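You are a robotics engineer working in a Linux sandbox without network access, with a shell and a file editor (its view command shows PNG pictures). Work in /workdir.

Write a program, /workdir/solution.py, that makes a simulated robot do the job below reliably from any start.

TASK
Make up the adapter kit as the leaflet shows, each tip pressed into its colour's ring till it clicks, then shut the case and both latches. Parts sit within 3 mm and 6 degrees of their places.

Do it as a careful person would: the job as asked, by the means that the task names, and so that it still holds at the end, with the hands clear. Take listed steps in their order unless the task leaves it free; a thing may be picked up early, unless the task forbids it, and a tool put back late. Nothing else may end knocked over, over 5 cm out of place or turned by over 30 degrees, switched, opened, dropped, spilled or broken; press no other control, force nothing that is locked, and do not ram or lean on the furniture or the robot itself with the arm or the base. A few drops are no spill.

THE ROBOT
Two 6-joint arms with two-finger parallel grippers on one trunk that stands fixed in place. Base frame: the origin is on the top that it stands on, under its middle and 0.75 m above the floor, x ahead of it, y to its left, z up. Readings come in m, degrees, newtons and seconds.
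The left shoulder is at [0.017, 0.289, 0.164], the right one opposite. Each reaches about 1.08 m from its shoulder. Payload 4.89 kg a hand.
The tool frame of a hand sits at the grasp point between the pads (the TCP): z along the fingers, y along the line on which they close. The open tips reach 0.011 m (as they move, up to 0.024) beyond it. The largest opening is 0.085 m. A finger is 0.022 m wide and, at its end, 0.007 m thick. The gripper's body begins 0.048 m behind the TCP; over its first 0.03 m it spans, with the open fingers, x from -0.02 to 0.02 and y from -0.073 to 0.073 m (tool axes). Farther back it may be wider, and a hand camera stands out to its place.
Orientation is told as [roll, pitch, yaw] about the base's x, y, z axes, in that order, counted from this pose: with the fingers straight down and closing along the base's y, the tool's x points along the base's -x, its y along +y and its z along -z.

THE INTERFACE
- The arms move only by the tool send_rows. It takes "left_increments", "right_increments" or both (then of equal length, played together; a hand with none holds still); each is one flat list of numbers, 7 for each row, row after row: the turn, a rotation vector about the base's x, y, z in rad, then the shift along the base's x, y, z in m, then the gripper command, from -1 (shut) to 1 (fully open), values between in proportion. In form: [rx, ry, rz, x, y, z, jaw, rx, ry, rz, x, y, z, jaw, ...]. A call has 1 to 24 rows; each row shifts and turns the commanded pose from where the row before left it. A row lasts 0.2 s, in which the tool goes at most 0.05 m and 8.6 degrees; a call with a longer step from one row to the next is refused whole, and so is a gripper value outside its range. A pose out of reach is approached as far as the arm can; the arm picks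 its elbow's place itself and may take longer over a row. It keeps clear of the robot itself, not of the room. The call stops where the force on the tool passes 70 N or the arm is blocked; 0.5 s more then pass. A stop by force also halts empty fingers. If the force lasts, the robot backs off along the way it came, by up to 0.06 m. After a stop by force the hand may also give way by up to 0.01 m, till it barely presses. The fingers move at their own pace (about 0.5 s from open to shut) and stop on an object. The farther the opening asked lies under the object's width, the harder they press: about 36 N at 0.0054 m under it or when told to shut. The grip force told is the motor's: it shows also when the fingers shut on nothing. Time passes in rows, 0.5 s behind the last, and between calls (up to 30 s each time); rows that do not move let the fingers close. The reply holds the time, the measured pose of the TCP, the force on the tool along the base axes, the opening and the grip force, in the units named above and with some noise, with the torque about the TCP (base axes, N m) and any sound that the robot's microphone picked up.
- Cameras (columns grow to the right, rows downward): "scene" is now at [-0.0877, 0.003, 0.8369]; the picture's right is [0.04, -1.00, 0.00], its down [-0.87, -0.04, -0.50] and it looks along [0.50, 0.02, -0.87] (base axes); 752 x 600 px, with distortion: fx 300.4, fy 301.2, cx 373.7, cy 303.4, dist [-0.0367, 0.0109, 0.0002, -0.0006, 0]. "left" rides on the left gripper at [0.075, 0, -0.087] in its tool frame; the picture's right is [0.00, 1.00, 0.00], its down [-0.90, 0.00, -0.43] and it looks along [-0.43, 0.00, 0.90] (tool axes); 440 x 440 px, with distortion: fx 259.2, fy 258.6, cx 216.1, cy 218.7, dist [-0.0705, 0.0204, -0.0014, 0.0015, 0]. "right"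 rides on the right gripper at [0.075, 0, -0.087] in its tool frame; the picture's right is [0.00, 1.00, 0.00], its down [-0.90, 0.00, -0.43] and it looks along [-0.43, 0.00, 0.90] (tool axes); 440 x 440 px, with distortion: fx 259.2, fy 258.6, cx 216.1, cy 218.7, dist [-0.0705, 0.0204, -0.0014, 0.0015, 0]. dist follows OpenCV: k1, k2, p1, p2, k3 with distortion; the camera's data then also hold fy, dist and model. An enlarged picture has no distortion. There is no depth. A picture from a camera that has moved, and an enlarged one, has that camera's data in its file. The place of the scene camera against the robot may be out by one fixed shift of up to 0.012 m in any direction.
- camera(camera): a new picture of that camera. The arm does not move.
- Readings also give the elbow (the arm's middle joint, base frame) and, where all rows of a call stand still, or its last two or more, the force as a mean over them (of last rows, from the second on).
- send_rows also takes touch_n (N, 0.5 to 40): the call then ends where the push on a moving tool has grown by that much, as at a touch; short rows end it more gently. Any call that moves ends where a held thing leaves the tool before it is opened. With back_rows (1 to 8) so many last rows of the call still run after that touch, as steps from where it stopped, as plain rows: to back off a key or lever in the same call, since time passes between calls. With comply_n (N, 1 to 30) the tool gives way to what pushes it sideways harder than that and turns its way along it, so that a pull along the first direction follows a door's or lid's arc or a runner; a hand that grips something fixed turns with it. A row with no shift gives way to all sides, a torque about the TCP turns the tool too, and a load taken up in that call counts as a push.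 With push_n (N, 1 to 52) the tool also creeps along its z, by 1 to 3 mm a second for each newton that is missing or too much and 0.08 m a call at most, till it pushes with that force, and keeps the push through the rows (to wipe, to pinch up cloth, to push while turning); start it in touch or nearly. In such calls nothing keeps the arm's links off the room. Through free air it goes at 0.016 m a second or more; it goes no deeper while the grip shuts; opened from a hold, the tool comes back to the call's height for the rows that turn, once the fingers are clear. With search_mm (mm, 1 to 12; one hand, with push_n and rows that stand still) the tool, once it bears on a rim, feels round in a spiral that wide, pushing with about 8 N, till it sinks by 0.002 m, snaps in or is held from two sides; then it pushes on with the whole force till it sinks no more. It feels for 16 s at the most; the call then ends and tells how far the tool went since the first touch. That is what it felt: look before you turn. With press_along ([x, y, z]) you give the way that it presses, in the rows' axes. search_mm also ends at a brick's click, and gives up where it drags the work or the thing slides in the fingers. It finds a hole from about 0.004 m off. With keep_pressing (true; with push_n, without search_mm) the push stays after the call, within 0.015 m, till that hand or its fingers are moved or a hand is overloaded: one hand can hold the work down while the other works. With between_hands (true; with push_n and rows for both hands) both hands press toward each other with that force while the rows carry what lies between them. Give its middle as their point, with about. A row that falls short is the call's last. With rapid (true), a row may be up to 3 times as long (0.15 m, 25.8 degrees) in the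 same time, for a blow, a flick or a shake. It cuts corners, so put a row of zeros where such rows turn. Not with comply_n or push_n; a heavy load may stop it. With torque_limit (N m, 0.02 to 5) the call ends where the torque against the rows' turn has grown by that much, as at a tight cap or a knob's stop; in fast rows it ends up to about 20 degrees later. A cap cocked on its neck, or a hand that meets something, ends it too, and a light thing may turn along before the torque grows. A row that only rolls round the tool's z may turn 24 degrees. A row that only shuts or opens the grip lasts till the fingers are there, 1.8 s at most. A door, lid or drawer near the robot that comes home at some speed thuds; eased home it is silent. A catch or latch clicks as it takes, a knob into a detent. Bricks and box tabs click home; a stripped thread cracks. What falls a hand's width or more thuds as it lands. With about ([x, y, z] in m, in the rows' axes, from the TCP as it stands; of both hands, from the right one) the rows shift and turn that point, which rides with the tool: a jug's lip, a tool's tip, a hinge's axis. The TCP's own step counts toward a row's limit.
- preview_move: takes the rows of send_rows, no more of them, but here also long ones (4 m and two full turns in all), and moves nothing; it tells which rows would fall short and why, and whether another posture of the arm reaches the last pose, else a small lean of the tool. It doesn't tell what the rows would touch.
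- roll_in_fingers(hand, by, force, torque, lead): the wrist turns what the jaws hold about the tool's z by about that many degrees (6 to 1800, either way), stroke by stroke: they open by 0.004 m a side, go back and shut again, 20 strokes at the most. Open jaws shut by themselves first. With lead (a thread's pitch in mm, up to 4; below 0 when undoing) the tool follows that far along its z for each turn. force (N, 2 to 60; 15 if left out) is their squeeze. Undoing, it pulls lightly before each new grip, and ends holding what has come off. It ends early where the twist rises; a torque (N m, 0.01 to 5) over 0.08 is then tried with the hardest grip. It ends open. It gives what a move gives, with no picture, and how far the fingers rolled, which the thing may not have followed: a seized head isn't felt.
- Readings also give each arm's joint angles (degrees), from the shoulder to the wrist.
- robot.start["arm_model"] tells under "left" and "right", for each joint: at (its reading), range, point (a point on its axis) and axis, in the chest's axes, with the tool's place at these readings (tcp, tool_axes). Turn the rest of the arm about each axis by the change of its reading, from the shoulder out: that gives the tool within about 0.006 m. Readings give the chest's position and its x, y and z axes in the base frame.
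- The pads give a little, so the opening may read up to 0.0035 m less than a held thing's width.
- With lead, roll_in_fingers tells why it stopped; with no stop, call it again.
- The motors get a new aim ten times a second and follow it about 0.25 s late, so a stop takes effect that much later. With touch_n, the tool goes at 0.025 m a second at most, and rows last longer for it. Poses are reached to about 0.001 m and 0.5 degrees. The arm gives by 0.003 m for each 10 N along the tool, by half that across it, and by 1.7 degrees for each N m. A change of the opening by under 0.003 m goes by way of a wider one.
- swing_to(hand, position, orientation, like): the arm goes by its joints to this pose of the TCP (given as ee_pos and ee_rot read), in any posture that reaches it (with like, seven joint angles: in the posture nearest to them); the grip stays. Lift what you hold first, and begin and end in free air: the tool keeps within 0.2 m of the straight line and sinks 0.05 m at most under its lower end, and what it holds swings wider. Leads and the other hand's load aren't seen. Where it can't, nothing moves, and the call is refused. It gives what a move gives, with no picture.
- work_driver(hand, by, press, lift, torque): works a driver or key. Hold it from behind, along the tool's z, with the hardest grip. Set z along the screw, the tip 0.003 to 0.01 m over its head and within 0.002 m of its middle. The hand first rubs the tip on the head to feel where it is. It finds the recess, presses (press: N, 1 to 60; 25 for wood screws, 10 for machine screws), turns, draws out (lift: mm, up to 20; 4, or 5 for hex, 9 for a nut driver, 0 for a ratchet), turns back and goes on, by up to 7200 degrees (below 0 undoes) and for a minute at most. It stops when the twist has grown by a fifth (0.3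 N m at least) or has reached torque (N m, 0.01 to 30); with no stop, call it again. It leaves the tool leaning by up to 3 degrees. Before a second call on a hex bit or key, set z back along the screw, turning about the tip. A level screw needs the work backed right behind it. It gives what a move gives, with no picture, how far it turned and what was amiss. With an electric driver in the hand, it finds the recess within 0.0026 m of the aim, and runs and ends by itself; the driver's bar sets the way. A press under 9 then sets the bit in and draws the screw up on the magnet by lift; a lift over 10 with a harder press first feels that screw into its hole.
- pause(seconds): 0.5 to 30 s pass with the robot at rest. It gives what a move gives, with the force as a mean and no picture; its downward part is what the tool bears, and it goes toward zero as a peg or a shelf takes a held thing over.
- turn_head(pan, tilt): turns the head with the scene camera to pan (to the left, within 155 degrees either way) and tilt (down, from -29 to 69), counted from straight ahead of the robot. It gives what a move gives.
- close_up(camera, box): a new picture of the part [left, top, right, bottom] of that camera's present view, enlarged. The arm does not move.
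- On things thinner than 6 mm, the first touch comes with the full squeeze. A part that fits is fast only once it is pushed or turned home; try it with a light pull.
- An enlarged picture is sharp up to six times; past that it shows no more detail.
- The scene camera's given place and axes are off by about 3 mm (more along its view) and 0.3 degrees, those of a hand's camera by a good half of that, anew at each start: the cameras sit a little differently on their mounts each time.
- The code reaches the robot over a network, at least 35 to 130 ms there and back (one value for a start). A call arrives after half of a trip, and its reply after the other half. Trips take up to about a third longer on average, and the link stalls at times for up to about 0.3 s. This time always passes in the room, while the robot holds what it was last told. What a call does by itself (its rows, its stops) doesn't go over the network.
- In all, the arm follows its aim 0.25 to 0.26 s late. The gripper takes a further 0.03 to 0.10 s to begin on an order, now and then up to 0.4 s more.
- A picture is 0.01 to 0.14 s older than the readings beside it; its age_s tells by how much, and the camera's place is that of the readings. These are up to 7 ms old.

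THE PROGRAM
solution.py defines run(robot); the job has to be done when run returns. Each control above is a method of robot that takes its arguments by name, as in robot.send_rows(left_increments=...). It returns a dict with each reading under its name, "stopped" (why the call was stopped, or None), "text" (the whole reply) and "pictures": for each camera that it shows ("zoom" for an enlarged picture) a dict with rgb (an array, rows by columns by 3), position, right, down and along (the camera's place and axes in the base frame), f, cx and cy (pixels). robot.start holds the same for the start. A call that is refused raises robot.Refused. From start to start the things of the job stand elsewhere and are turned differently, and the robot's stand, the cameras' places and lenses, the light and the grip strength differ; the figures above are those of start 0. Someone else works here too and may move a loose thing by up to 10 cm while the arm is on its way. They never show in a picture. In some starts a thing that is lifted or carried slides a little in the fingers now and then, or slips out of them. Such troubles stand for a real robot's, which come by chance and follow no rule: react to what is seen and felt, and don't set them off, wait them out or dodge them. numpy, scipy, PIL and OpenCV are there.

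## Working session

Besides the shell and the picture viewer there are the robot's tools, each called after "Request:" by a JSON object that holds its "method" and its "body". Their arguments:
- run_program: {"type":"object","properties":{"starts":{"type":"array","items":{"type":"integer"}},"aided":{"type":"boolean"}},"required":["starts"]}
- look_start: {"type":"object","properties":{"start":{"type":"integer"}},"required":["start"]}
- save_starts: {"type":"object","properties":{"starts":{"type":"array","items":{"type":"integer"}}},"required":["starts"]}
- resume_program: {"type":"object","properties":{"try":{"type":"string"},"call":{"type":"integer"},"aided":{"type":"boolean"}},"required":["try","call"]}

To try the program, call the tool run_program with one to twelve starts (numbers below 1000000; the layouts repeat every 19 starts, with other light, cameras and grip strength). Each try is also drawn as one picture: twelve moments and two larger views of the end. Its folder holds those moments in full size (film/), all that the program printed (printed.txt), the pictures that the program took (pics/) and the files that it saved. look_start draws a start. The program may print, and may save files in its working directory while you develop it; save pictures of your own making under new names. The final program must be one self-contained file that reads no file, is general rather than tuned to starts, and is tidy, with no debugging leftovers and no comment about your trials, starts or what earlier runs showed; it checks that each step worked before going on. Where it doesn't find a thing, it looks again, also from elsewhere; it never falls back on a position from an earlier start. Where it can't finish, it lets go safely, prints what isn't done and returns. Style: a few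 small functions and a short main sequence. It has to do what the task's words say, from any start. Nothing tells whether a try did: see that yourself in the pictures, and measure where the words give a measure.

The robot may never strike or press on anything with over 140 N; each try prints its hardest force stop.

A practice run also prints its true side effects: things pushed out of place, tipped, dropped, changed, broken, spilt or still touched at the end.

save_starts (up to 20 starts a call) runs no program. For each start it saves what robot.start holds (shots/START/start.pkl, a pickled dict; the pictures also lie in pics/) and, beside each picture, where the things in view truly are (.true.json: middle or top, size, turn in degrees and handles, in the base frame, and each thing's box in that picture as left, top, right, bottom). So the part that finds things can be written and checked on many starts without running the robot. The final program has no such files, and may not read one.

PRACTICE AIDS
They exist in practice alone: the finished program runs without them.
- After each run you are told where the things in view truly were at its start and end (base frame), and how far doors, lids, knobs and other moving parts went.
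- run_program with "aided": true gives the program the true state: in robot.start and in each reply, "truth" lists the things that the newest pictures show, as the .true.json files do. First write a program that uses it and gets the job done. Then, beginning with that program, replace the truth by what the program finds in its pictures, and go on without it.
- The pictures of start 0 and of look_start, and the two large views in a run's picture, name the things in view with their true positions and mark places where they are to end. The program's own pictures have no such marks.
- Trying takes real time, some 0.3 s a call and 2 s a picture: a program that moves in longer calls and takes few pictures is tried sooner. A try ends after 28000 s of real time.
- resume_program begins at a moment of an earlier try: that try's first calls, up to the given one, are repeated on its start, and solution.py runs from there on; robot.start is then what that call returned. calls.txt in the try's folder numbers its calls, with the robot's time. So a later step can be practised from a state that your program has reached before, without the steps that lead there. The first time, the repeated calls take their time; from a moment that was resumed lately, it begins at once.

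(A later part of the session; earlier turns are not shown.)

View /workdir/out/o.png

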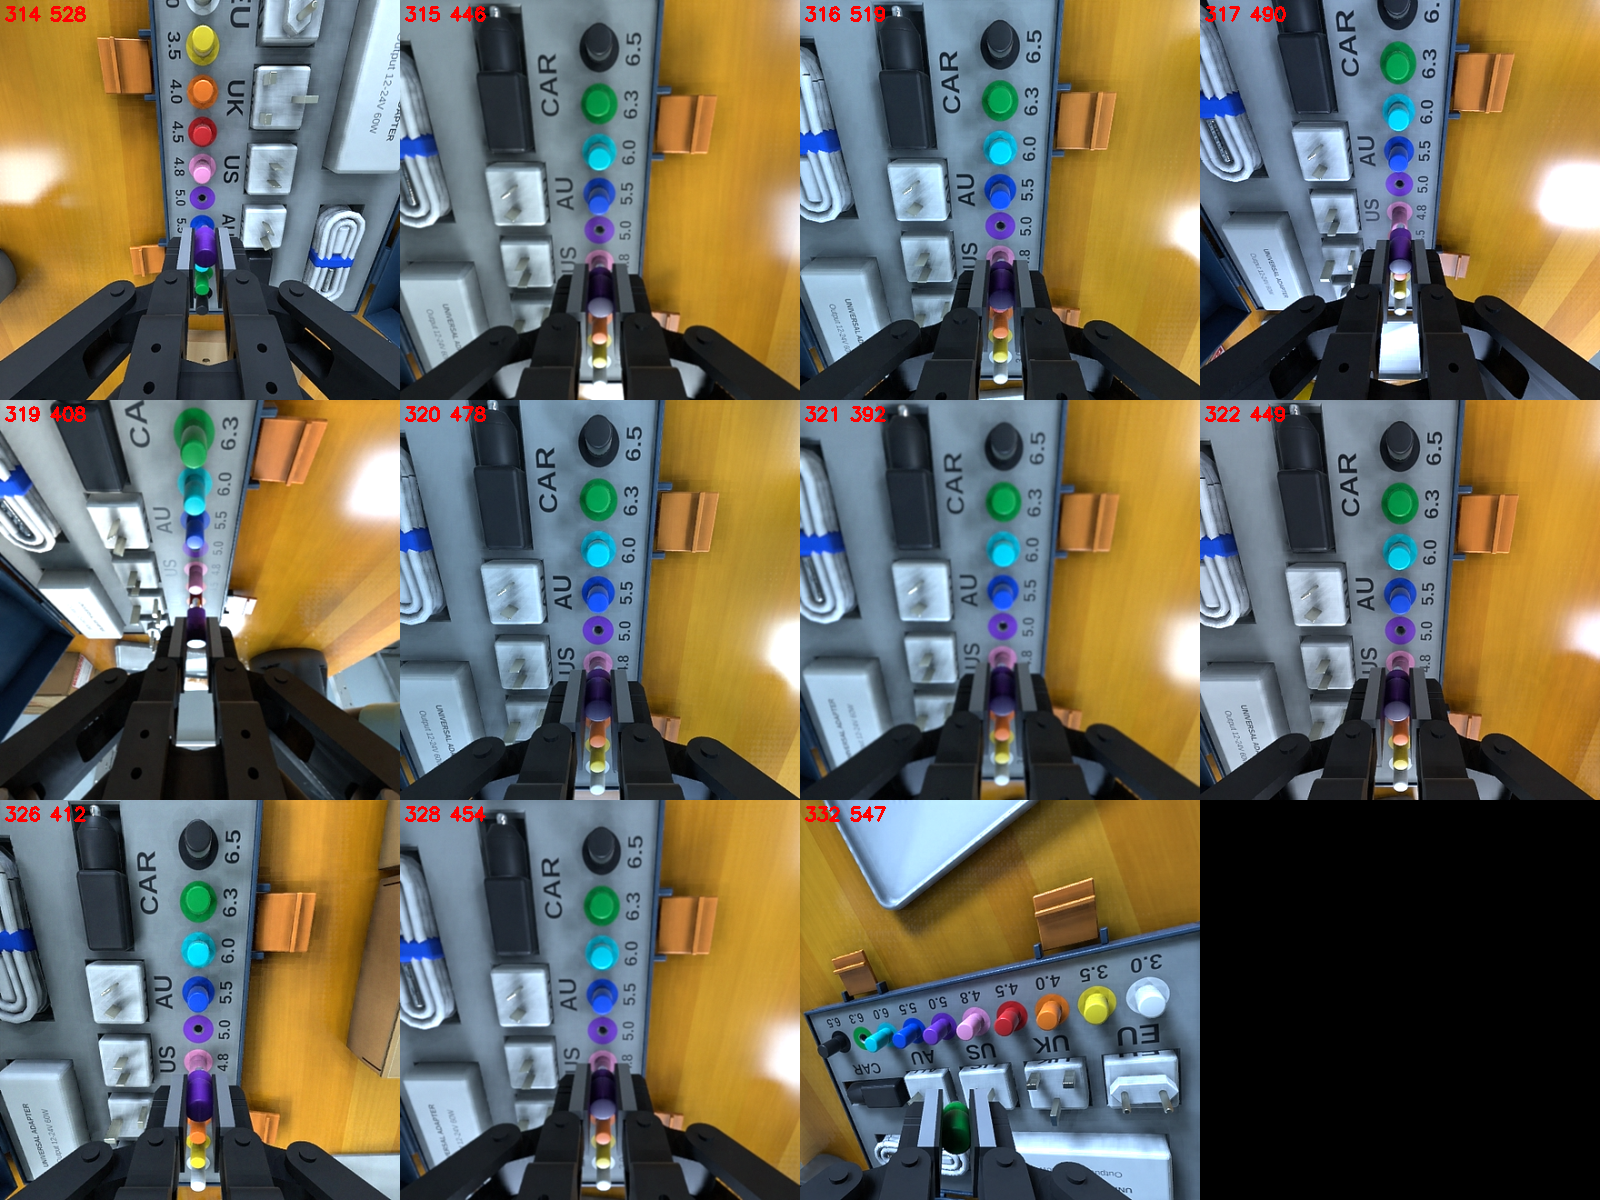

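View /workdir/out/o2.png

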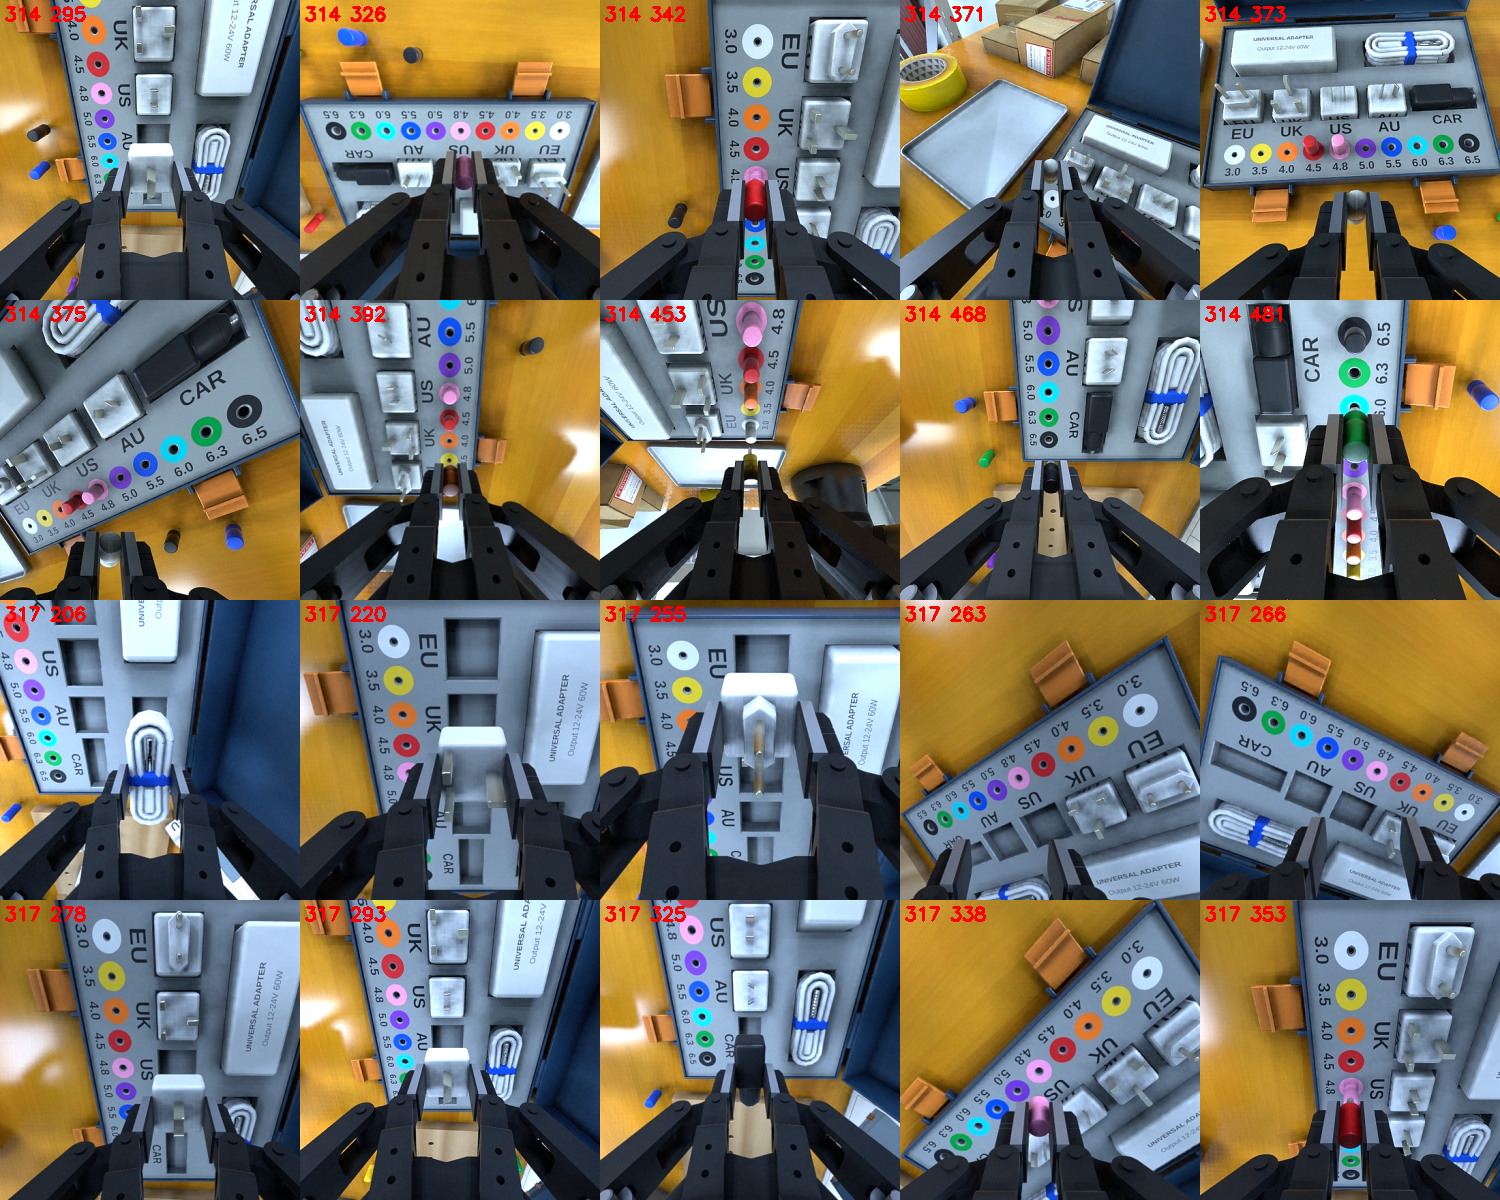

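```bash
cd /workdir; cmp solution.py runs/046_start332/solution.py && echo "identical to the tested version"; python3 -m py_compile solution.py && echo compiles; grep -n -i -E "open\(|pickle|imwrite|truth|debug|TODO:|layout|trial" solution.py; wc -l solution.py
```

```text
identical to the tested version
compiles
1932 solution.py
```

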